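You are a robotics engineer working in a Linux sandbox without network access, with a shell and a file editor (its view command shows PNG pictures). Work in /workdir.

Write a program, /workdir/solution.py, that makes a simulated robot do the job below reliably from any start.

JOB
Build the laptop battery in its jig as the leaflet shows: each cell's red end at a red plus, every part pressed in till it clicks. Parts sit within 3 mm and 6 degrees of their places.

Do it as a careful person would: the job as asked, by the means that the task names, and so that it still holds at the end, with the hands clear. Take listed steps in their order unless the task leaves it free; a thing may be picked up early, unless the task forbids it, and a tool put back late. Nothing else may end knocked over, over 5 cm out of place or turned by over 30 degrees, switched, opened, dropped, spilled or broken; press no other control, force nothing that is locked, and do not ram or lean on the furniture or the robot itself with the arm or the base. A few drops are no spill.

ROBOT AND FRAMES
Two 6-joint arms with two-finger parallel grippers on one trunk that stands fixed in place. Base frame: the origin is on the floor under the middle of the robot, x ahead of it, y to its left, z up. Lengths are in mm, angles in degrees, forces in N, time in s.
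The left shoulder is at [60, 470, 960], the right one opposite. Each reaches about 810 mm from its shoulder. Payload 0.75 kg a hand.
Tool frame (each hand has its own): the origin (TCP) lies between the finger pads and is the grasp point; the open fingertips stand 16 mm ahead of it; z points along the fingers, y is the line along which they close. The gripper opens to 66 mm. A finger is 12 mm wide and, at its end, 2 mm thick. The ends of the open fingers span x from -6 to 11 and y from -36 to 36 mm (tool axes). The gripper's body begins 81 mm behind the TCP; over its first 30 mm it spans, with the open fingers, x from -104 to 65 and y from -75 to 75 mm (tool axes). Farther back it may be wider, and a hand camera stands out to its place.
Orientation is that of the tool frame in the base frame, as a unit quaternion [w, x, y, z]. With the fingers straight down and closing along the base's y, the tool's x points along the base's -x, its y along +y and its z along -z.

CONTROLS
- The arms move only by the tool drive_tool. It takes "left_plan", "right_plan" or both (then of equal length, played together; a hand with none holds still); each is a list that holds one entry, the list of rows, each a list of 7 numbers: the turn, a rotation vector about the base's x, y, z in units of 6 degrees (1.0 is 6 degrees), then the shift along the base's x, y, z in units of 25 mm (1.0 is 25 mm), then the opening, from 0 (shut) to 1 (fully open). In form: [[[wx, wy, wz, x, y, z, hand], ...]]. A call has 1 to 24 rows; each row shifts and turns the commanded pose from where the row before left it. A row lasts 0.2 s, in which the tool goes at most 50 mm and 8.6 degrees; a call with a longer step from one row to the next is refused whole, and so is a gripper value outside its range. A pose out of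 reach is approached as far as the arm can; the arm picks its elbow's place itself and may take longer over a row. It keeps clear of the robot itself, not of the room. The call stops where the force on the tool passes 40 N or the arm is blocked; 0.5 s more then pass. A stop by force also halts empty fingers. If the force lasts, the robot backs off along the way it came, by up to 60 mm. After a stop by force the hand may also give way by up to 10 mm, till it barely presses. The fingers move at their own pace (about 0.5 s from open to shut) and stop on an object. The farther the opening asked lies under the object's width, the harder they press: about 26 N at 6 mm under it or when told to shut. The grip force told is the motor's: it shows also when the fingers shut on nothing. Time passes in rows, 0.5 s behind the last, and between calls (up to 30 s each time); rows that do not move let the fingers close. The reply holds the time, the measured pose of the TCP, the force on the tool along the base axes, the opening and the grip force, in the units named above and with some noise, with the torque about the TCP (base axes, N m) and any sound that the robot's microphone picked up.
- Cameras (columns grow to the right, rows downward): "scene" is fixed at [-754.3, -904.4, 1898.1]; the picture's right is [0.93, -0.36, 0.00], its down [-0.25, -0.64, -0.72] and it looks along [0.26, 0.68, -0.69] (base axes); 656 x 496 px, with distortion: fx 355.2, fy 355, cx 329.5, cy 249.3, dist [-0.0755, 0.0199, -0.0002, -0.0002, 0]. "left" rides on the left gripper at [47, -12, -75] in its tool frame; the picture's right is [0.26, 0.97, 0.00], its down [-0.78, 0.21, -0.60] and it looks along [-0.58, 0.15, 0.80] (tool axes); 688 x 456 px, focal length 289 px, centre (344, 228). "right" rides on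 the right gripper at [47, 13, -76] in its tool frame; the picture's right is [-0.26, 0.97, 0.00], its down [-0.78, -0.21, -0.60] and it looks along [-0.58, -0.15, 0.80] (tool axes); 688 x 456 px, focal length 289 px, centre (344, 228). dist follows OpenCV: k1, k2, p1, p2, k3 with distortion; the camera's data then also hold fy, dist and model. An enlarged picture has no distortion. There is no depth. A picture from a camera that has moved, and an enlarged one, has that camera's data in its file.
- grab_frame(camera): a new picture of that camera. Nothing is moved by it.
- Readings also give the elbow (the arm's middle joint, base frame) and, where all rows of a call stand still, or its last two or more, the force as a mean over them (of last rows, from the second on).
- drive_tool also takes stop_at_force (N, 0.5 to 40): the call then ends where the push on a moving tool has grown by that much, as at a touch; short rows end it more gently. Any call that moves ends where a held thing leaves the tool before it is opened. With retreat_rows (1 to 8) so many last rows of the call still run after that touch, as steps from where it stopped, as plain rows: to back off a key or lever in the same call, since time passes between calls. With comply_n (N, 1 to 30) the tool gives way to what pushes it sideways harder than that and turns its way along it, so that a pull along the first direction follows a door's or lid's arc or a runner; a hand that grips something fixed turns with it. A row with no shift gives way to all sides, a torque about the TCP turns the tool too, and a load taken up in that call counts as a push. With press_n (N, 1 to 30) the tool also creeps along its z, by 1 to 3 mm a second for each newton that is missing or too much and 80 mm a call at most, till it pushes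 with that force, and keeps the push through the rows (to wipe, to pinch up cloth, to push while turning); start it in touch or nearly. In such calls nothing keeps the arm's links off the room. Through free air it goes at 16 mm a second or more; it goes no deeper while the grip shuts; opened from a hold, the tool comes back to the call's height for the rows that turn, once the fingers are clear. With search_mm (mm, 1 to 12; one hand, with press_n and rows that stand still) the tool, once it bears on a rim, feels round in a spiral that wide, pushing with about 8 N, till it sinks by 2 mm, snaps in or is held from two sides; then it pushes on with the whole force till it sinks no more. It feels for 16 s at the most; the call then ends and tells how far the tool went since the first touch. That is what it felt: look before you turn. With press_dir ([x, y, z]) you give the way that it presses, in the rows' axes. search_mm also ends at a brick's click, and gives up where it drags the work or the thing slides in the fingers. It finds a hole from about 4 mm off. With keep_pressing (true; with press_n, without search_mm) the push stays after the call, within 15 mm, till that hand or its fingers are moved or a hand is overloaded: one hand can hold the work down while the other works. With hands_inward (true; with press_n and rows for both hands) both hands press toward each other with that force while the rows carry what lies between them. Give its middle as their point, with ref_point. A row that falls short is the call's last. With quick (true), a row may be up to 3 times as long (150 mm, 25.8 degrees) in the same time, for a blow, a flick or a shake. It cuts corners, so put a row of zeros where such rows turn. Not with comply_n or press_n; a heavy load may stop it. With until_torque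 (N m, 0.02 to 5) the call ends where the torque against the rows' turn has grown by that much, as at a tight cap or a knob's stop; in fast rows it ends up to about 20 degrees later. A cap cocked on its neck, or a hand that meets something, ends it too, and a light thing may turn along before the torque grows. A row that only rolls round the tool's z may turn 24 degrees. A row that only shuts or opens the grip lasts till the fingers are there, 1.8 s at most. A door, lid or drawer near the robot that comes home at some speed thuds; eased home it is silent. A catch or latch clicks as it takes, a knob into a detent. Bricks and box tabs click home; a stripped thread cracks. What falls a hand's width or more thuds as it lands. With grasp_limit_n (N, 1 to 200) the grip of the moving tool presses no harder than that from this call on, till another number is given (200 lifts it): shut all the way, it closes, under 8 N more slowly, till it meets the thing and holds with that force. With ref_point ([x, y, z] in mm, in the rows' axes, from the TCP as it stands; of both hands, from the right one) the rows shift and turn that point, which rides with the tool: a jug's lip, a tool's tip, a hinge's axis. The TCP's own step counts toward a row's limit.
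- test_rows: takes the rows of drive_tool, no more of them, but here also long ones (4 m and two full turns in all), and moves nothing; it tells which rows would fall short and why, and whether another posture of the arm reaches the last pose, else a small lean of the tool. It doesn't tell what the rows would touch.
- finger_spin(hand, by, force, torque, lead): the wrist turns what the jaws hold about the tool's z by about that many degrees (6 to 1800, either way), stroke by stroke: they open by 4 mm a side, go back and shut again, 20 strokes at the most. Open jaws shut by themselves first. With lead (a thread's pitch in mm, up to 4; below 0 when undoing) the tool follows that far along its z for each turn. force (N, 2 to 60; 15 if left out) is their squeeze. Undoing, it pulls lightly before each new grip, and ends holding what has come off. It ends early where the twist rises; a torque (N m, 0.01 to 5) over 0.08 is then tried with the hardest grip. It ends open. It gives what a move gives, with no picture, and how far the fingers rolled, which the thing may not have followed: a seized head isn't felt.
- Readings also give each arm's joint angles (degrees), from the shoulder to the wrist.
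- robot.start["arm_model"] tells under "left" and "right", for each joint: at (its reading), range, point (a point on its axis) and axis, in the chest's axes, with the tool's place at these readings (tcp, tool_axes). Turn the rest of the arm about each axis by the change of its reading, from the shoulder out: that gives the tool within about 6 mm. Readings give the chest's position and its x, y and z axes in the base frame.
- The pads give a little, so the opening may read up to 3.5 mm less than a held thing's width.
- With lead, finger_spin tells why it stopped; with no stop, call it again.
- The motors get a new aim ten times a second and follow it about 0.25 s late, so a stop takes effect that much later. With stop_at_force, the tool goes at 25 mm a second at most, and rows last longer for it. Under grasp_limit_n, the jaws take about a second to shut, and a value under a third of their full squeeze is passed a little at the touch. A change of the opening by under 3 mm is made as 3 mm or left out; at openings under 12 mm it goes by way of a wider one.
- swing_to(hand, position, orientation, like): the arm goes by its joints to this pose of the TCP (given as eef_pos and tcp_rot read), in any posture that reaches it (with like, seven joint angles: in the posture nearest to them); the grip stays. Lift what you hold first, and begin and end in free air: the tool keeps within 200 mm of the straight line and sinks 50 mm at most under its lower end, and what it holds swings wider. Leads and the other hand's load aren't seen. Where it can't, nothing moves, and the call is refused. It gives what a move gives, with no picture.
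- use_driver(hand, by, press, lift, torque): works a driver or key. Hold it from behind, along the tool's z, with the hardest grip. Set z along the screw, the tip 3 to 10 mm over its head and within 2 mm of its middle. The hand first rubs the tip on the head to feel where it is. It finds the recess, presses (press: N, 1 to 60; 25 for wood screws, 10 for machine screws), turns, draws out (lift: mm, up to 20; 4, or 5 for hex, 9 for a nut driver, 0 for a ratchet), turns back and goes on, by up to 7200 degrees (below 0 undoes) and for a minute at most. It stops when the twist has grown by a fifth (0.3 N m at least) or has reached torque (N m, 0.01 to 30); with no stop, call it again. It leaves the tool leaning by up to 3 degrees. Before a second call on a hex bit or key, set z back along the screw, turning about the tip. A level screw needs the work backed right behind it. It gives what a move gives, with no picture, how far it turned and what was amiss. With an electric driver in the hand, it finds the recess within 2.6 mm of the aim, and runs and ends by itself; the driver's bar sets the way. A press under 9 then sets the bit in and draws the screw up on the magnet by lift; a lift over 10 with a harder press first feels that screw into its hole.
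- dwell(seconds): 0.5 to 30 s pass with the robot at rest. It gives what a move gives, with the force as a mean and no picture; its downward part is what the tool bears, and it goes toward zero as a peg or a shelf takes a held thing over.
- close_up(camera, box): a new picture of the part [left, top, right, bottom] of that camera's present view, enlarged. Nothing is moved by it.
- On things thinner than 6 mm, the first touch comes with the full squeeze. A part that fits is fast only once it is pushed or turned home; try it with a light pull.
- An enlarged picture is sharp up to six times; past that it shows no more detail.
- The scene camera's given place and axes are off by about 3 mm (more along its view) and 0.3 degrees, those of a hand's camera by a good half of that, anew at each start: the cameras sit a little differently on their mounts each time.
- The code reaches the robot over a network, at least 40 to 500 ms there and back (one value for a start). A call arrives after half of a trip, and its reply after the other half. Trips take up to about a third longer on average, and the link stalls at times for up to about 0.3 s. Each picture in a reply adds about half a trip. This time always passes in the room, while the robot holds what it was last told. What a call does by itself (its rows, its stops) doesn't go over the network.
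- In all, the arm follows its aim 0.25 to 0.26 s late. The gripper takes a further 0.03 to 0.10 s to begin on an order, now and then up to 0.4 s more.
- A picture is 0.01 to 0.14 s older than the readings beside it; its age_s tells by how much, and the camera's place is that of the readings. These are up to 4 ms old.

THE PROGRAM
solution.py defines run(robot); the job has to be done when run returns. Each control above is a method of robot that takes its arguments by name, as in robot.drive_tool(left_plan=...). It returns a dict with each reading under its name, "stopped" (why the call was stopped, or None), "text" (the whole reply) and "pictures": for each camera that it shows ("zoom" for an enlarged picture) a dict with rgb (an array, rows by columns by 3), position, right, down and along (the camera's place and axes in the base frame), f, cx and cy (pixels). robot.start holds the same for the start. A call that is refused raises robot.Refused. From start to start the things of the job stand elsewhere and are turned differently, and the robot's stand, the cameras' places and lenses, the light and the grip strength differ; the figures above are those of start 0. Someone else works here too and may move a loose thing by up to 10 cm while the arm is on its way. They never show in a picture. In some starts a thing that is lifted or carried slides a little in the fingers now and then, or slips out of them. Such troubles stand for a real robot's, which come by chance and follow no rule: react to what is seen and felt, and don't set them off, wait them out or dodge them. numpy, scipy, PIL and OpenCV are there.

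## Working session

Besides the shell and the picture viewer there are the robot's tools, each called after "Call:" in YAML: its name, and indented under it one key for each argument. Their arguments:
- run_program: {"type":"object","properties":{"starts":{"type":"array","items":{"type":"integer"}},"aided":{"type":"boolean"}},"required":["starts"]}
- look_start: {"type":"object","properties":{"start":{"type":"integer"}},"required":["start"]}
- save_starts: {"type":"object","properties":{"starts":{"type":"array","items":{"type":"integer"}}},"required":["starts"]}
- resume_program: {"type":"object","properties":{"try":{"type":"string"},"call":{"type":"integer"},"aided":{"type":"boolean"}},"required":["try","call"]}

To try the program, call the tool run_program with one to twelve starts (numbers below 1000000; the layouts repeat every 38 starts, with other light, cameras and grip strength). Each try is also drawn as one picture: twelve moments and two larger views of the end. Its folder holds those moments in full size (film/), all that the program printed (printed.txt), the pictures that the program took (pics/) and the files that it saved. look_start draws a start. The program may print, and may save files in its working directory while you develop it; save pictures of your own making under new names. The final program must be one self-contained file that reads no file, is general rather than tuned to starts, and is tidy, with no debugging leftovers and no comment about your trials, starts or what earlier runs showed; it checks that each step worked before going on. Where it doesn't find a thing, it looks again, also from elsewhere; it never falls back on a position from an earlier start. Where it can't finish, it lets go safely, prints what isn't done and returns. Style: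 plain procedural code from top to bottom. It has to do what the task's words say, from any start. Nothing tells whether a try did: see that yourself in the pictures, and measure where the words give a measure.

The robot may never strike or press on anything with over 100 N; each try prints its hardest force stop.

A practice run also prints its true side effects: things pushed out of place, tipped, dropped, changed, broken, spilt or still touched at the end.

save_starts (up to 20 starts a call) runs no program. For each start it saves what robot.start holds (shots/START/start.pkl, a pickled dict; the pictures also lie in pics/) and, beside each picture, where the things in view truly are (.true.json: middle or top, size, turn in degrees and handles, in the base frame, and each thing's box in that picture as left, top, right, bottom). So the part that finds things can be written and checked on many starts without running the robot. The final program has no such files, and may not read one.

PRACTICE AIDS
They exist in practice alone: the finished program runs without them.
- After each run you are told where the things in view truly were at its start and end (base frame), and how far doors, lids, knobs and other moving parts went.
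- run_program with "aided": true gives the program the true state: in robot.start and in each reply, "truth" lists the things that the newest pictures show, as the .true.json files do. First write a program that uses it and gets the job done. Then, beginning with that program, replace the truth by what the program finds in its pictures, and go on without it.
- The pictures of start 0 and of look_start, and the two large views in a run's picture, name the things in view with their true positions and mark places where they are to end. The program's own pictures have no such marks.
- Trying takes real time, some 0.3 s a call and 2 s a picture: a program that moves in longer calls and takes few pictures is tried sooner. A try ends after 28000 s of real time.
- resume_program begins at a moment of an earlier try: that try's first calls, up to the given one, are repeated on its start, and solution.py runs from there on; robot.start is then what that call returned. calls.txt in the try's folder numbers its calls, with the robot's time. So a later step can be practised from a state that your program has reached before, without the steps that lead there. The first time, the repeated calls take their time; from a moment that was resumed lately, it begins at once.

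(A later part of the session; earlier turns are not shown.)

View /workdir/runs/031_start45/film.png

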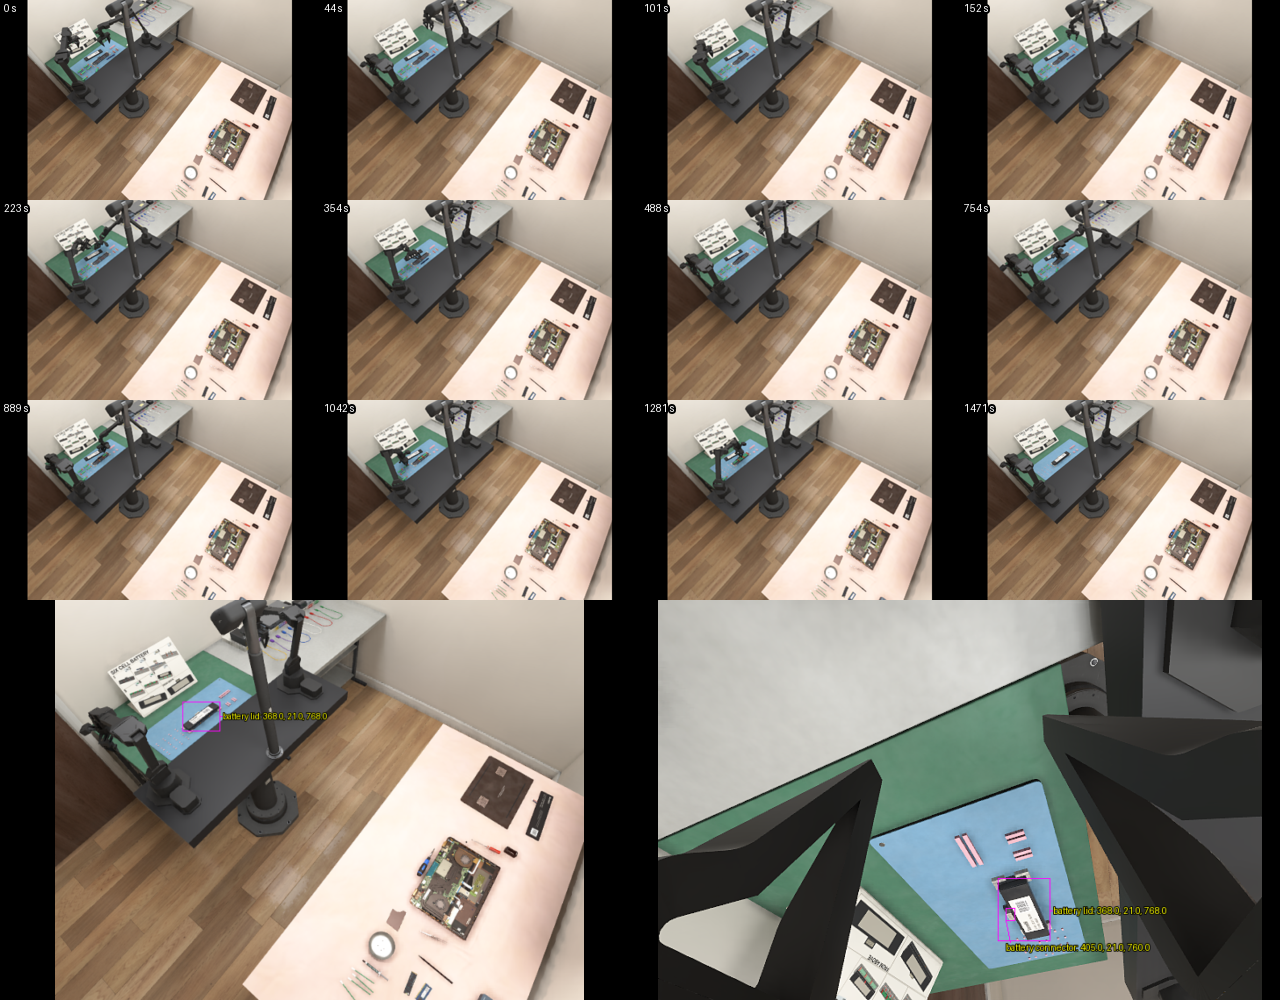

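```bash
cd /workdir && ls && cat build.sh && wc -l src/*.py && cat src/a_geometry.py src/b_arm.py src/c_models.py
```

```text
ba0.py
ba1.pkl
ba1.py
ba2.pkl
ba2.py
ba3.pkl
ba3.py
build.sh
cams0.pkl
col.py
colsamp.pkl
dev.py
ed.py
fing.py
fing2.py
fing3.pkl
fing3.py
fing4.pkl
fing4.py
fric.pkl
geo.py
inst.pkl
kin.py
lay.py
lib.py
mdl.py
mont.py
pics
plot.py
pm.py
pm2.py
pm3.py
runs
shots
sm.sh
solution.py
src
src_bak1
src_bak2
src_bak3
src_bak4
start0
t1.py
t10.py
t11.py
t12.py
t13.py
t14.py
t15.py
t16.py
t17.py
t18.py
t19.py
t2.py
t20.py
t21.py
t22.py
t23.py
t24.py
t25.py
t26.py
t27.py
t28.py
t29.py
t3.py
t4.py
t5.py
t6.py
t7.py
t8.py
t9.py
x1.py
x2.py
x3.py
x4.py
x5.py
x6.py
xc.py
xe.py
xlid.py
#!/bin/bash
cat "$@" > solution.py && python -c "import ast;ast.parse(open('solution.py').read())"
  177 src/a_geometry.py
  237 src/b_arm.py
  139 src/c_models.py
  153 src/d_vision.py
  268 src/e_look.py
  331 src/f_find.py
  222 src/g_plan.py
  337 src/h_handle.py
   81 src/i_main.py
 1945 total
import itertools
import re

import cv2
import numpy as np
from scipy.spatial.transform import Rotation

UP = np.array([0.0, 0.0, 1.0])


# ---------------------------------------------------------------- poses

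def turn(v):
    return Rotation.from_rotvec(v).as_matrix()


def turn_of(R):
    return Rotation.from_matrix(R).as_rotvec()


def euler(axes, degrees):
    return Rotation.from_euler(axes, degrees, degrees=True).as_matrix()


def frame(R=np.eye(3), p=(0, 0, 0)):
    T = np.zeros(np.broadcast_shapes(np.shape(R)[:-2], np.shape(p)[:-1]) + (4, 4))
    T[..., :3, :3], T[..., :3, 3], T[..., 3, 3] = R, p, 1
    return T


def inv(T):
    return np.linalg.inv(T)


def apply(T, X):
    """The points X moved by the pose T, or by each of several poses."""
    X = np.asarray(X, float)
    return X @ np.swapaxes(T[..., :3, :3], -1, -2) + (T[..., None, :3, 3] if X.ndim > 1 else T[..., :3, 3])


def pose_of(d):
    """The pose given by six numbers: a rotation vector and a shift."""
    return frame(turn(d[..., :3]), d[..., 3:])


def numbers_of(T):
    return np.concatenate([turn_of(T[..., :3, :3]), T[..., :3, 3]], -1)


def shifted(T, by):
    return frame(p=by) @ T


def backed(T, mm):
    return T @ frame(p=-mm * UP)


def gap(A, B):
    """How far two poses lie apart, in mm and in degrees."""
    d = numbers_of(inv(A) @ B)
    return np.linalg.norm(d[..., 3:], axis=-1), np.degrees(np.linalg.norm(d[..., :3], axis=-1))


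def between(A, B, shares):
    d = np.outer(shares, numbers_of(inv(A) @ B))
    return A @ pose_of(d)


def unit(v):
    return v / np.maximum(np.linalg.norm(v, axis=-1, keepdims=True), 1e-9)


def doubt(degrees, mm):
    """The covariance of a pose that may be off by about so much about and along each axis."""
    return np.diag(np.r_[np.radians(np.broadcast_to(degrees, 3)), np.broadcast_to(mm, 3)] ** 2)


# ---------------------------------------------------------------- solids

def loft(a, b, drawn=True):
    """A convex solid between two rings of points: its bounding planes and its edges with their two faces."""
    a, b = np.array(a, float), np.array(b, float)
    a2, b2 = np.roll(a, -1, 0), np.roll(b, -1, 0)
    middle = (a.mean(0) + b.mean(0)) / 2
    normals = unit(np.vstack([np.cross(b2 - a, b - a2), np.cross(a, a2).sum(0), np.cross(b, b2).sum(0)]))
    on = np.vstack([(a + b + a2 + b2) / 4, a.mean(0), b.mean(0)])
    normals *= np.sign(((on - middle) * normals).sum(1))[:, None]
    side, caps = normals[:-2], [np.tile(n, (len(a), 1)) for n in normals[-2:]]
    edges = np.vstack([np.stack([a, a2, side, caps[0]], 1), np.stack([b, b2, side, caps[1]], 1),
                       np.stack([a, b, side, np.roll(side, 1, 0)], 1)])
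    return {"planes": np.c_[normals, (normals * on).sum(1)], "edges": edges if drawn else edges[:0],
            "corners": np.vstack([a, b])}


def ring(outline, axis, level):
    return np.insert(np.array(outline, float), axis, level, axis=1)


def prism(outline, axis, low, high, drawn=True):
    return loft(ring(outline, axis, low), ring(outline, axis, high), drawn)


def rectangle(x, y):
    return [(x[0], y[0]), (x[1], y[0]), (x[1], y[1]), (x[0], y[1])]


def circle(r, n=20, centre=(0, 0)):
    t = np.arange(n) * 2 * np.pi / n
    return np.c_[np.cos(t), np.sin(t)] * r + centre


def box(x, y, z, drawn=True):
    return prism(rectangle(x, y), 2, *z, drawn)


def decal(outline, axis, level, facing=1):
    """A flat printed shape: edges that hide nothing."""
    a = ring(outline, axis, level)
    n = np.tile(np.eye(3)[axis] * facing, (len(a), 1))
    return {"planes": None, "edges": np.stack([a, np.roll(a, -1, 0), n, n], 1), "corners": a}


def moved(solids, T):
    out = []
    for s in solids:
        e = s["edges"] @ T[:3, :3].T
        e[:, :2] += T[:3, 3]
        planes = s["planes"]
        if planes is not None:
            n = planes[:, :3] @ T[:3, :3].T
            planes = np.c_[n, planes[:, 3] + n @ T[:3, 3]]
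        out.append({"planes": planes, "edges": e, "corners": apply(T, s["corners"])})
    return out


def hidden(X, eye, solids, grow=-0.05):
    """Which of the points X are hidden from the eye by the solids."""
    out = np.zeros(len(X), bool)
    d = X - eye
    for s in solids:
        if s["planes"] is None:
            continue
        n = s["planes"][:, :3]
        room = s["planes"][:, 3] + grow - n @ eye
        speed = d @ n.T
        t = room / np.where(np.abs(speed) < 1e-9, 1e-9, speed)
        enter = np.where(speed < 0, t, 0).max(1)
        leave = np.where(speed >= 0, t, 1).min(1)
        out |= np.maximum(enter, 0) < np.minimum(leave, 1)
    return out


def clearance(X, solids, most=12.0):
    """For each point about how far it lies outside the solids; below zero if inside one."""
    flat = X.reshape(-1, 3)
    out = np.full(len(flat), float(most))
    low, high = flat.min(0, initial=np.inf), flat.max(0, initial=-np.inf)
    for s in solids:
        a, b = s["corners"].min(0) - most, s["corners"].max(0) + most
        if s["planes"] is None or (a > high).any() or (b < low).any():
            continue
        near = np.flatnonzero((flat[:, 2] < b[2]) & (flat[:, 1] > a[1]) & (flat[:, 1] < b[1])
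                              & (flat[:, 0] > a[0]) & (flat[:, 0] < b[0]))
        out[near] = np.minimum(out[near], (flat[near] @ s["planes"][:, :3].T - s["planes"][:, 3]).max(1))
    return out.reshape(X.shape[:-1])


def skin(solids, step):
    """Points about a step apart on the edges and the side faces of the solids."""
    points = []
    for s in solids:
        a, b = np.split(s["corners"], 2)
        for p, q, r, t in zip(a, np.roll(a, -1, 0), b, np.roll(b, -1, 0)):
            for u in np.linspace(0, 1, 2 + int(np.linalg.norm(r - p) / step)):
                start, end = p + u * (r - p), q + u * (t - q)
                points.append(np.linspace(start, end, 1 + int(np.linalg.norm(end - start) / step), endpoint=False))
    return np.vstack(points)


# ---------------------------------------------------------------- arms
# All work is done in the jig's frame: origin on the board under the middle of the shell, x toward the
# connector's pocket, z up. Each arm learns from its pictures where its readings put it in that frame.

GIVE = np.array([0.3, 0.16, 0.15, 0.55, 0.55, 0.55])      # degrees a joint yields for each N m
STICK = np.array([0.31, 0.8, 0.42, 0.13, 0.08, 0.3])      # degrees a joint stays behind its aim
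RUN_UP = np.array([0.3, 0.3, 0.5, 0.6, 0.5, 0.8])         # degrees a joint needs to get going
WEIGHT = np.array([6.3, 3.8, 1.0])                        # N m of upper arm, forearm and hand when level
JOINT_ERROR = np.array([1.5, 0.8, 1.0, 2.8, 1.8, 3.2])    # degrees a joint may truly be off its reading
DRIFT = doubt(0.1, 0.3)                                   # what those errors leave unexplained
WIDEST = 66.0
TIP = 15.9                                                # how far the fingertips stand ahead of the TCP
TIPS = np.array([3.5, 0, TIP])                            # their middle in the tool's frame


def new_arm(start, hand):
    model = start["arm_model"][hand]
    points = np.array(model["point"] + [model["tcp"]])[[1, 3, 5, 7]] + start["chest position"]
    spans = np.diff(points, axis=0)
    lengths = np.linalg.norm(spans, axis=1)
    mirror = model["axis"][0][2]
    heading = np.radians(model["at"][0] * mirror)
    slant = np.degrees(np.arctan2(spans[0] @ (np.cos(heading), np.sin(heading), 0), spans[0, 2]))
    limits = np.delete(np.array(model["range"]), 2, axis=0)
    low, high = limits[:, 0] + 8, limits[:, 1] - 8
    low[2:5], high[1], high[3] = (26, -135, 14), limits[1, 1] - 2.5, 135
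    errors = np.zeros((18, 18))
    errors[:6, :6], errors[6:12, 6:12], errors[12:, 12:] = doubt((0.6, 0.6, 8), (60, 60, 6)), np.diag(JOINT_ERROR ** 2), DRIFT
    arm = {"hand": hand, "shoulder": points[0], "lengths": lengths, "bend": slant - model["at"][1],
           "signs": np.array([mirror, 1, 1, mirror, 1, mirror]), "low": low, "high": high,
           "play": np.zeros(6), "opening": WIDEST, "base": frame(p=(-420, 0, -748)),
           "errors": np.zeros(18), "doubt": errors, "gains": np.ones(3), "holds": None, "clicks": 0}
    take_readings(arm, start)
    arm["seen_at"] = arm["q"]
    return arm


def link_axes(arm, q):
    """The directions of upper arm, forearm and tool, and the tool's rotation, for joint angles in degrees."""
    upper = euler("ZY", np.stack([q[..., 0], q[..., 1] + arm["bend"]], -1))
    fore = euler("ZY", np.stack([q[..., 0], q[..., 1] + q[..., 2]], -1))
    tool = fore @ euler("ZYZ", q[..., 3:])
    return np.stack([upper[..., 2], fore[..., 2], tool[..., 2]], -2), tool


def forward(arm, q):
    axes, R = link_axes(arm, q)
    return frame(R, arm["shoulder"] + arm["lengths"] @ axes)


def backward(arm, T):
    """The joint angles for tool poses; a pose that is too far away gives a straight elbow."""
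    upper, fore, tool = arm["lengths"]
    x, y, z = np.moveaxis(T[..., :3, 3] - tool * T[..., :3, 2] - arm["shoulder"], -1, 0)
    fold = np.arccos(np.clip((x * x + y * y + z * z - upper ** 2 - fore ** 2) / (2 * upper * fore), -1, 1))
    slant = np.arctan2(np.hypot(x, y), z) - np.arctan2(fore * np.sin(fold), upper + fore * np.cos(fold))
    heading = np.arctan2(y, x)
    W = np.swapaxes(euler("ZY", np.degrees(np.stack([heading, slant + fold], -1))), -1, -2) @ T[..., :3, :3]
    q = np.stack([heading, slant, fold, np.arctan2(W[..., 1, 2], W[..., 0, 2]),
                  np.arccos(np.clip(W[..., 2, 2], -1, 1)), np.arctan2(W[..., 2, 1], -W[..., 2, 0])], -1)
    return np.degrees(q) + np.array([0, -1, 1, 0, 0, 0]) * arm["bend"]


def jacobian(arm, q):
    """Turn (rad) and shift (mm) of the tool along the base's axes for a degree of each joint."""
    T, moves = forward(arm, q), forward(arm, q + 0.01 * np.eye(6))
    return np.c_[turn_of(moves[:, :3, :3] @ T[:3, :3].T), moves[:, :3, 3] - T[:3, 3]].T / 0.01


def sag(arm, q):
    """How far each joint hangs from its aim under the arm's weight."""
    energy = link_axes(arm, q + np.vstack([np.zeros(6), 0.01 * np.eye(6)]))[0][..., 2] @ WEIGHT
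    return -GIVE * np.degrees(energy[1:] - energy[0]) / 0.01


def take_readings(arm, reply):
    """Note the opening and the joint angles, sharpened by the more finely given pose of the tool."""
    hand = arm["hand"]
    q = np.delete(np.array(reply[hand + "_joint angles"]), 2) * arm["signs"]
    read = frame(Rotation.from_quat(np.roll(reply[hand + "_tcp_rot"], -1)).as_matrix(), reply[hand + "_eef_pos"])
    T = forward(arm, q)
    miss = np.r_[turn_of(read[:3, :3] @ T[:3, :3].T), read[:3, 3] - T[:3, 3]]
    weights = np.r_[[1200] * 3, [12] * 3]
    J = jacobian(arm, q) * weights[:, None]
    arm["q"] = q + np.linalg.solve(J.T @ J + 600 * np.eye(6), J.T @ (miss * weights))
    arm["width"], arm["grip"] = reply[hand + "_width"], reply[hand + "_grip_force"]
    arm["force"] = np.array(reply.get(hand + "_mean force", reply[hand + "_contact_force"]))


def base_pose(arm):
    return pose_of(arm["errors"][:6]) @ arm["base"]


def tool_pose(arm, q=None, errors=None):
    """Where the tool truly is in the jig's frame."""
    q = arm["q"] if q is None else q
    e = arm["errors"] if errors is None else errors
    return pose_of(e[..., :6]) @ arm["base"] @ forward(arm, q + e[..., 6:12]) @ pose_of(e[..., 12:])


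def joints_for(arm, T):
    """The readings at which the tool truly stands at T."""
    e = arm["errors"]
    return backward(arm, inv(base_pose(arm)) @ T @ inv(pose_of(e[12:]))) - e[6:12]


def reach_to(arm, point):
    return np.linalg.norm((apply(base_pose(arm), arm["shoulder"]) - point)[:2])


def strain(arm, q):
    """How awkward postures are: nothing well within the joints' ranges, infinite outside them."""
    room = np.minimum(q - arm["low"], arm["high"] - q)
    return np.where((room > 0).all(-1), (np.clip(1 - room / (22, 12, 22, 22, 22, 22), 0, 1) ** 2).sum(-1), np.inf)


def carry(arm):
    if arm["holds"]:
        arm["holds"]["T"] = tool_pose(arm) @ arm["grasp"]


def listen(arm, reply):
    """Count the clicks that were heard."""
    arm["clicks"] += len(re.findall(r"snap|click", " ".join(re.findall(r"heard.*", reply["text"]))))


def clicks_heard(arms):
    return sum(arm["clicks"] for arm in arms)


def take_replies(arm, replies):
    """Note the readings and the sounds. Tells why the move was stopped, if it was."""
    for each in (arm["other"], arm):
        take_readings(each, replies[-1])
        carry(each)
    for reply in replies:
        listen(arm, reply)
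    trace("replies", arm, replies)
    return replies[-1]["stopped"]


def drive(robot, arm, aims, **options):
    """Lead the motors' aims through these joint angles and wait for the arm to come to rest."""
    poses = forward(arm, np.array(aims))
    steps = np.c_[np.degrees(turn_of(poses[1:, :3, :3] @ np.swapaxes(poses[:-1, :3, :3], 1, 2))),
                  np.diff(poses[:, :3, 3], axis=0)]
    rows = []
    for step in steps:
        pieces = 1 + int(max(np.linalg.norm(step[:3]) / 8.4, np.linalg.norm(step[3:]) / 48))
        rows += [step / pieces / (6, 6, 6, 25, 25, 25)] * pieces
    rows = [[*map(float, row), arm["opening"] / WIDEST] for row in rows + [np.zeros(6)] * 3]
    replies = []
    while rows and not (replies and replies[-1]["stopped"]):
        replies.append(robot.drive_tool(**{arm["hand"] + "_plan": [rows[:24]]}, **options))
        rows = rows[24:]
    return take_replies(arm, replies)


def follow(robot, arm, path, **options):
    """Take the joints along a path, aiming ahead of them by their sag and their friction."""
    before, play = arm["q"], arm["play"]
    aims = [before - sag(arm, before) + play]
    for q, step in zip(path, np.diff([before, *path], axis=0)):
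        play = np.clip(play + STICK * step / 0.05, -STICK, STICK)
        aims.append(q - sag(arm, q) + play)
    stopped = drive(robot, arm, aims, **options)
    slack = np.clip(aims[-1] + sag(arm, arm["q"]) - arm["q"], -STICK, STICK)
    dragged = (np.abs(arm["q"] - before) > 0.06) & (np.abs(play) > 0.99 * STICK)
    arm["play"] = np.where(dragged, play, slack)
    if stopped:
        arm["play"] = sag(arm, arm["q"])
    return stopped


def line(arm, start, goal, mm=30.0):
    """The joint path that takes the tool straight from one pose to another, so many mm a row."""
    far, turned = gap(start, goal)
    rows = 1 + int(max(far / mm, turned * 4 / mm))
    return joints_for(arm, between(start, goal, np.arange(1, rows + 1) / rows))


def move(robot, arm, goal, mm=20.0, **options):
    return follow(robot, arm, line(arm, tool_pose(arm), goal, mm), **options)


def swing(robot, arm, q, play):
    """Set the motors' aims outright, which is finer than rows are, to lie beyond the joint angles q by play."""
    before, aim = arm["q"] - sag(arm, arm["q"]) + arm["play"], q - sag(arm, q) + play
    T = forward(arm, aim)
    try:
        reply = robot.swing_to(hand=arm["hand"], position=T[:3, 3].tolist(),
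                               orientation=np.roll(Rotation.from_matrix(T[:3, :3]).as_quat(), 1).tolist(),
                               like=np.insert(aim * arm["signs"], 2, 0).tolist())
        stopped = take_replies(arm, [reply])
    except robot.Refused:
        trace("refused", arm, aim)
        stopped = drive(robot, arm, [before, aim])
    arm["play"] = sag(arm, arm["q"]) + (0 if stopped else aim - arm["q"])
    return stopped


def rest(robot, arm):
    """Let the joints creep to a standstill."""
    take_replies(arm, [robot.dwell(seconds=0.5)])


def settle(robot, arm, goal, onward, within, size=20.0):
    """Rehearse the last stretch until the tool stops at goal, heading for onward. Tells the play to go on with."""
    q, way = joints_for(arm, goal), onward[:3, 3] - goal[:3, 3]
    step, way = (joints_for(arm, onward) - q) * 9 / np.linalg.norm(way), unit(way)
    sides, trim = np.where(step < 0, -1, 1), np.zeros(6)
    via = q - sides * np.maximum(np.abs(step), RUN_UP)
    for gain in (0.8, 0.5, 0.4, 0.3):
        swing(robot, arm, via, trim - sides * STICK)
        swing(robot, arm, q, trim + sides * STICK)
        rest(robot, arm)
        miss = numbers_of(inv(frame(p=goal[:3, 3])) @ tool_pose(arm) @ frame(goal[:3, :3].T))
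        trace("settle", miss)
        if np.linalg.norm(np.r_[miss[:3] * size, miss[3:] - 0.6 * (miss[3:] @ way) * way]) < within:
            break
        trim = trim + gain * np.clip(q - arm["q"], -0.8, 0.8)
    return trim + sides * STICK


def pushing(arm, q, force):
    """The play beyond the joint angles q at which the fingertips push straight down with this force."""
    down = -force * UP
    wrench = np.r_[np.cross(forward(arm, q)[:3, :3] @ TIPS, down), down]
    return GIVE * np.degrees(jacobian(arm, q).T @ wrench) / 1000


def set_fingers(robot, arm, opening):
    arm["opening"] = float(np.clip(opening, 0, WIDEST))
    rows = [[0, 0, 0, 0, 0, 0, arm["opening"] / WIDEST]] * 4
    return take_replies(arm, [robot.drive_tool(**{arm["hand"] + "_plan": [rows]})])


# ---------------------------------------------------------------- the jig, the parts and the hand

def shell_solids():
    solids = [box((-28, 28), (-117, 117), (-1, 3), False), box((28, 31), (-15.9, 15.9), (0, 8)),
              prism([(28, 0), (25, 0), (25, 11), (26, 12), (28, 12)], 1, -104.8, 104.8),
              prism([(46, 0), (42.8, 0), (42.8, 8), (44, 9), (46, 9)], 1, -15.9, 15.9)]
    a, b = 6.0, 1.7
    plus = np.array([(a, b), (b, b), (b, a), (-b, a), (-b, b), (-a, b),
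                     (-a, -b), (-b, -b), (-b, -a), (b, -a), (b, -b), (a, -b)])
    for x, y, _ in PLUSES:
        solids += [decal(plus + (x, y), 2, 3), decal(rectangle((x - b, x + b), (y + 44 - a, y + 44 + a)), 2, 3)]
    for y in ((-104.8, -37.9), (-33.1, 33.1), (37.9, 104.8)):
        solids.append(prism([(-28, 0), (-25, 0), (-25, 11), (-26, 12), (-28, 12)], 1, *y))
        solids += [prism([(x, 3), (x + 3, 3), (x + 3, 11), (x + 2, 12), (x + 1, 12), (x, 11)], 1, *y) for x in (-6, 16)]
    for s in (-1, 1):
        solids += [box((-28, 28), (s * 104.8, s * 117), (0, 12)), box((19, 25), (s * 60.4, s * 64), (3, 11)),
                   prism([(s * 19, 0), (s * 15.9, 0), (s * 15.9, 8), (s * 17, 9), (s * 19, 9)], 0, 28, 46),
                   prism(circle(2.7, 16, (0, s * 111)), 2, 12, 17)]
    return solids


def fixture_solids():
    """The board with the jig's corner blocks, the cells' cradles and the holders."""
    solids = [box((-105, 194.5), (-319.7, 319.7), (-8, 0))]
    for s in (-1, 1):
        solids += [box((-56, -24), (y + s * 2.4, y + s * 10.4), (0, 5.5)) for y in (-175, -225)]
        solids.append(box((45 + s * 2.9, 45 + s * 10.9), (-267, -183), (0, 5.5)))
        for t in (-1, 1):
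            solids += [box((t * 10, t * 37), (s * 118.5, s * 127), (0, 8)),
                       box((t * 29.6, t * 37), (s * 95, s * 118.5), (0, 8))]
            solids += [box((x + s * 7.1, x + s * 11.9), (y + t * 20, y + t * 28), (0, 2.8))
                       for x in (-50, 0, 50) for y in (180, 270)]
    return solids


def finger_solids(width):
    """The two fingers in the tool's frame, with only those edges that stand out against the background."""
    solids = []
    for s in (-1, 1):
        tip = ring(rectangle((-1.5, 8.6), (width / 2, width / 2 + 1)), 2, TIP)
        root = ring(rectangle((-24.1, 22), (width / 2 + 6, width / 2 + 28.2)), 2, -49.5)
        wedge = loft(tip * (1, s, 1), root * (1, s, 1))
        wedge["edges"] = wedge["edges"][[0, 1, 2, 8, 10]]
        y = s * (width / 2 + 6), s * (width / 2 + 24)
        solids += [wedge, prism(circle(10.5, 10, (18.3, -52.5)), 1, *y, False), box((-26, 26), y, (-81, -49.5), False)]
    return solids


PLUSES = np.array([(x, y - 22, 3) for x in (-15.5, 6.5) for y in (-71, 0, 71)])
SHELL, FIXTURES = shell_solids(), fixture_solids()
OUTLINE = [box((-28, 28), (-117, 117), (-1, 12), False), box((28, 46), (-19, 19), (-1, 9), False)]
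TABLE = [box((-700, 700), (-900, 900), (-60, -8), False)]
BODY = [box((-28, 28), (-75, 75), (-120, -81), False), box((28, 66), (-28, 28), (-110, -69), False),
        box((-106, -28), (-40, 40), (-160, -88), False), box((-42, 42), (-42, 42), (-240, -120), False)]
STAND = [box((-250, 145), (-640, 640), (790, 885), False), box((0, 135), (400, 540), (880, 1010), False),
         box((0, 135), (-540, -400), (880, 1010), False), box((700, 900), (-900, 900), (700, 1060), False)]

GREEN, RED, ORANGE, BLUE, LIGHT, DARK, GROUND, OTHER, COVERED = range(9)
BOARD_COLOUR = np.array([0.815, 1, 1.1])


def dots(colour, xs, ys, zs, normal):
    """Points of one colour on a face, each with the face's normal."""
    return [(x, y, z, *normal, colour) for x in xs for y in ys for z in zs]


def halo(x, y, z):
    """Points just outside a box of these half sizes, where the ground should show."""
    along = np.linspace(-0.8, 0.8, 4) * y
    return [dot for s in (-1, 1) for dot in (dots(GROUND, [s * (x + 6)], along, [0], (s, 0, 0))
                                             + dots(GROUND, [0], along, [s * (z + 6)], (0, 0, s))
                                             + dots(GROUND, [-x / 2, x / 2], [s * (y + 7)], [0], (0, s, 0)))]


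def part_kinds():
    """Each part in its own frame, long along y: its shape, its colours, and the print that tells its way round.

    A grip is: closing axis, middle and half sizes of what is pinched, places along y, depths of the fingertips.
    "same" lists the turns that leave a part as it is. "rim" is the height over its seat at which it is free of
    the shell and all that is in it, "drop" the greatest height from which it should be let go, and "proud" the
    height at which it rests until it is pressed. A part that fits closely lengthwise goes in with one end lower
    than the other by "tuck"."""
    round_, half_turn = circle(9, 24), euler("Z", [[0], [180]])
    cell = {"solids": [prism(round_, 1, -32.3, -22.4), prism(round_, 1, -22.4, 32.3)], "half": (9, 32.5, 9),
            "paint": [dot for x, z in round_[::2] for colour, ys in ((RED, (-30, -25)), (GREEN, (-19, -4, 12, 29)))
                      for dot in dots(colour, [x], ys, [z], (x / 9, 0, z / 9))],
            "key": GREEN, "rolls": (0,), "same": euler("Y", np.arange(0, 360, 15)[:, None]), "rim": 18, "drop": 7, "tuck": 8,
            "grips": [(0, (0, 0, 0), (9, 30, 2.5), (-20, -13, -6, 0, 6, 13, 20), (-2, -0.5, 1, 2.5, 4))]}
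    plate = {"solids": [prism([(-2, -9), (2, -9), (2, 5.5), (1.2, 9.2), (-1.2, 9.2), (-2, 5.5)], 1, -20.1, 20.1)],
             "half": (2, 22, 9), "paint": dots(ORANGE, [0], range(-18, 19, 6), [9], UP), "key": ORANGE,
             "rolls": (0, 90), "same": half_turn, "rim": 18, "drop": 4,
             "grips": [(0, (0, 0, -1), (2, 20, 8), (-10, -5, 0, 5, 10), (-8, -6, -4, -2.5, 0, 3)),
                       (1, (0, 0, 0), (2, 21, 9), (0,), (-2, -0.5, 1)),
                       (2, (0, 0, 0), (2, 20, 9), (-10, 0, 10), (-2, -0.5, 1))]}
    controller = {"solids": [box((-0.8, 0.8), (-60, 60), (-9, 9))]
                  + [box((-2.2, 2.2), (y - 6, y + 6), (-7, 7)) for y in (-32, 0, 32)], "half": (2.5, 60, 9),
                  "paint": [], "key": BLUE, "rolls": (90, 0), "same": half_turn, "rim": 9, "drop": 4,
                  "print": ((-0.8, 44.3, 2), (0, 3.2, 0), (0, 0, 3.2), (-1, 0, 0)), "flip": euler("X", 180), "tuck": 12,
                  "grips": [(2, (0, 0, 0), (1.5, 60, 9), range(-48, 49, 12), (-2.2, -1.2, -0.2, 0.8, 1.6, 2.2, 4))]
                  + [(0, (0, y, 0), (2.5, 6, 7), (-3, 0, 3), (-6, -4.5, -3, -1.5, 1, 4)) for y in (-32, 0, 32)]}
    connector = {"solids": [box((-5.4, 5.4), (-15.4, 15.4), (-8.4, 8.4))], "half": (5.5, 15.5, 8.5), "paint": [],
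                 "key": LIGHT, "rolls": (90, 0), "same": half_turn,
                 "print": ((0, 0, 8.5), (0, 11, 0), (3, 0, 0), UP), "flip": euler("Y", 180), "rim": 18, "drop": 2,
                 "grips": [(axis, (0, 0, 0), (5.5, 15.5, 8.5), (0,) if axis == 1 else (-9, 0, 9), np.arange(-6, 5, 1.5))
                           for axis in range(3)]}
    lid = {"solids": [box((-27.9, 27.9), (-116.9, 116.9), (-6.5, 6.5)), decal(rectangle((-22, 22), (-75, 75)), 2, 6.5)],
           "half": (28, 117, 6.5), "key": DARK, "rolls": (0, 180),
           "paint": dots(DARK, (-22, 0, 22), (-110, -83, 83, 110), [6.5], UP)
           + dots(LIGHT, (-18, 18), (-68, -40, -15, 10), [6.5], UP) + dots(LIGHT, [0], (-15, 71), [6.5], UP)
           + dots(DARK, (-22, 22), range(-110, 111, 22), [-6.5], -UP),
           "print": ((-15.5, 45, 6.5), (0, 22, 0), (2.5, 0, 0), UP), "flip": euler("Z", 180), "rim": 10, "drop": 3,
           "proud": 2,
           "grips": [(0, (0, 0, 0), (28, 117, 6.5), range(-60, 61, 15), (-1, 1, 3, 4.5))]}
    for s in (-1, 1):
        plate["solids"] += [box((-2, 2), (s * 20.1, s * 22), (-9, -0.8)),
                            decal(rectangle((-16.2, 16.2), (-7, 5.2)), 0, s * 2, s)]
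        plate["paint"] += (dots(ORANGE, [s * 2], range(-18, 19, 6), [7.2], (s, 0, 0))
                           + dots(ORANGE, [s * 2], (-19, 19), (-3, 2), (s, 0, 0)))
        controller["paint"] += (dots(BLUE, [0], range(-50, 51, 20), [s * 9], (0, 0, s))
                                + dots(BLUE, [s * 0.8], (-56, -46, -21, -11, 11, 21, 46, 56), (-6, 6), (s, 0, 0))
                                + dots(DARK, [s * 2.2], (-35, -29, -3, 3, 29, 35), (-3, 3), (s, 0, 0)))
        connector["paint"] += (dots(LIGHT, [s * 5.5], (-12, -4, 4, 12), (-5.5, 0, 5.5), (s, 0, 0))
                               + dots(LIGHT, (-2.5, 2.5), (-13.8, -7, 0, 7, 13.8), [s * 8.5], (0, 0, s)))
    kinds = {"cell": cell, "plate": plate, "controller": controller, "connector": connector, "lid": lid}
    for kind in kinds.values():
        kind["paint"] = np.array(kind["paint"] + halo(*kind["half"]), float)
        kind["half"] = np.array(kind["half"], float)
        kind["same"] = frame(kind.get("same", [np.eye(3)]))
    return kinds


KINDS = part_kinds()
STEPS = ([("controller", frame(p=(21.4, 0, 12))), ("connector", frame(p=(36.7, 0, 11.5)))]
         + [("plate", frame(euler("Z", 90), (-4.5, y, 12))) for y in (-35.5, 35.5)]
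         + [("cell", frame(p=(x, y, 12))) for x in (6.5, -15.5) for y in (-71, 0, 71)]
         + [("lid", frame(p=(0, 0, 18.5)))])
COUNTS = {"lid": 1, "cell": 6, "plate": 2, "controller": 1, "connector": 1}      # the plainest to see first
```

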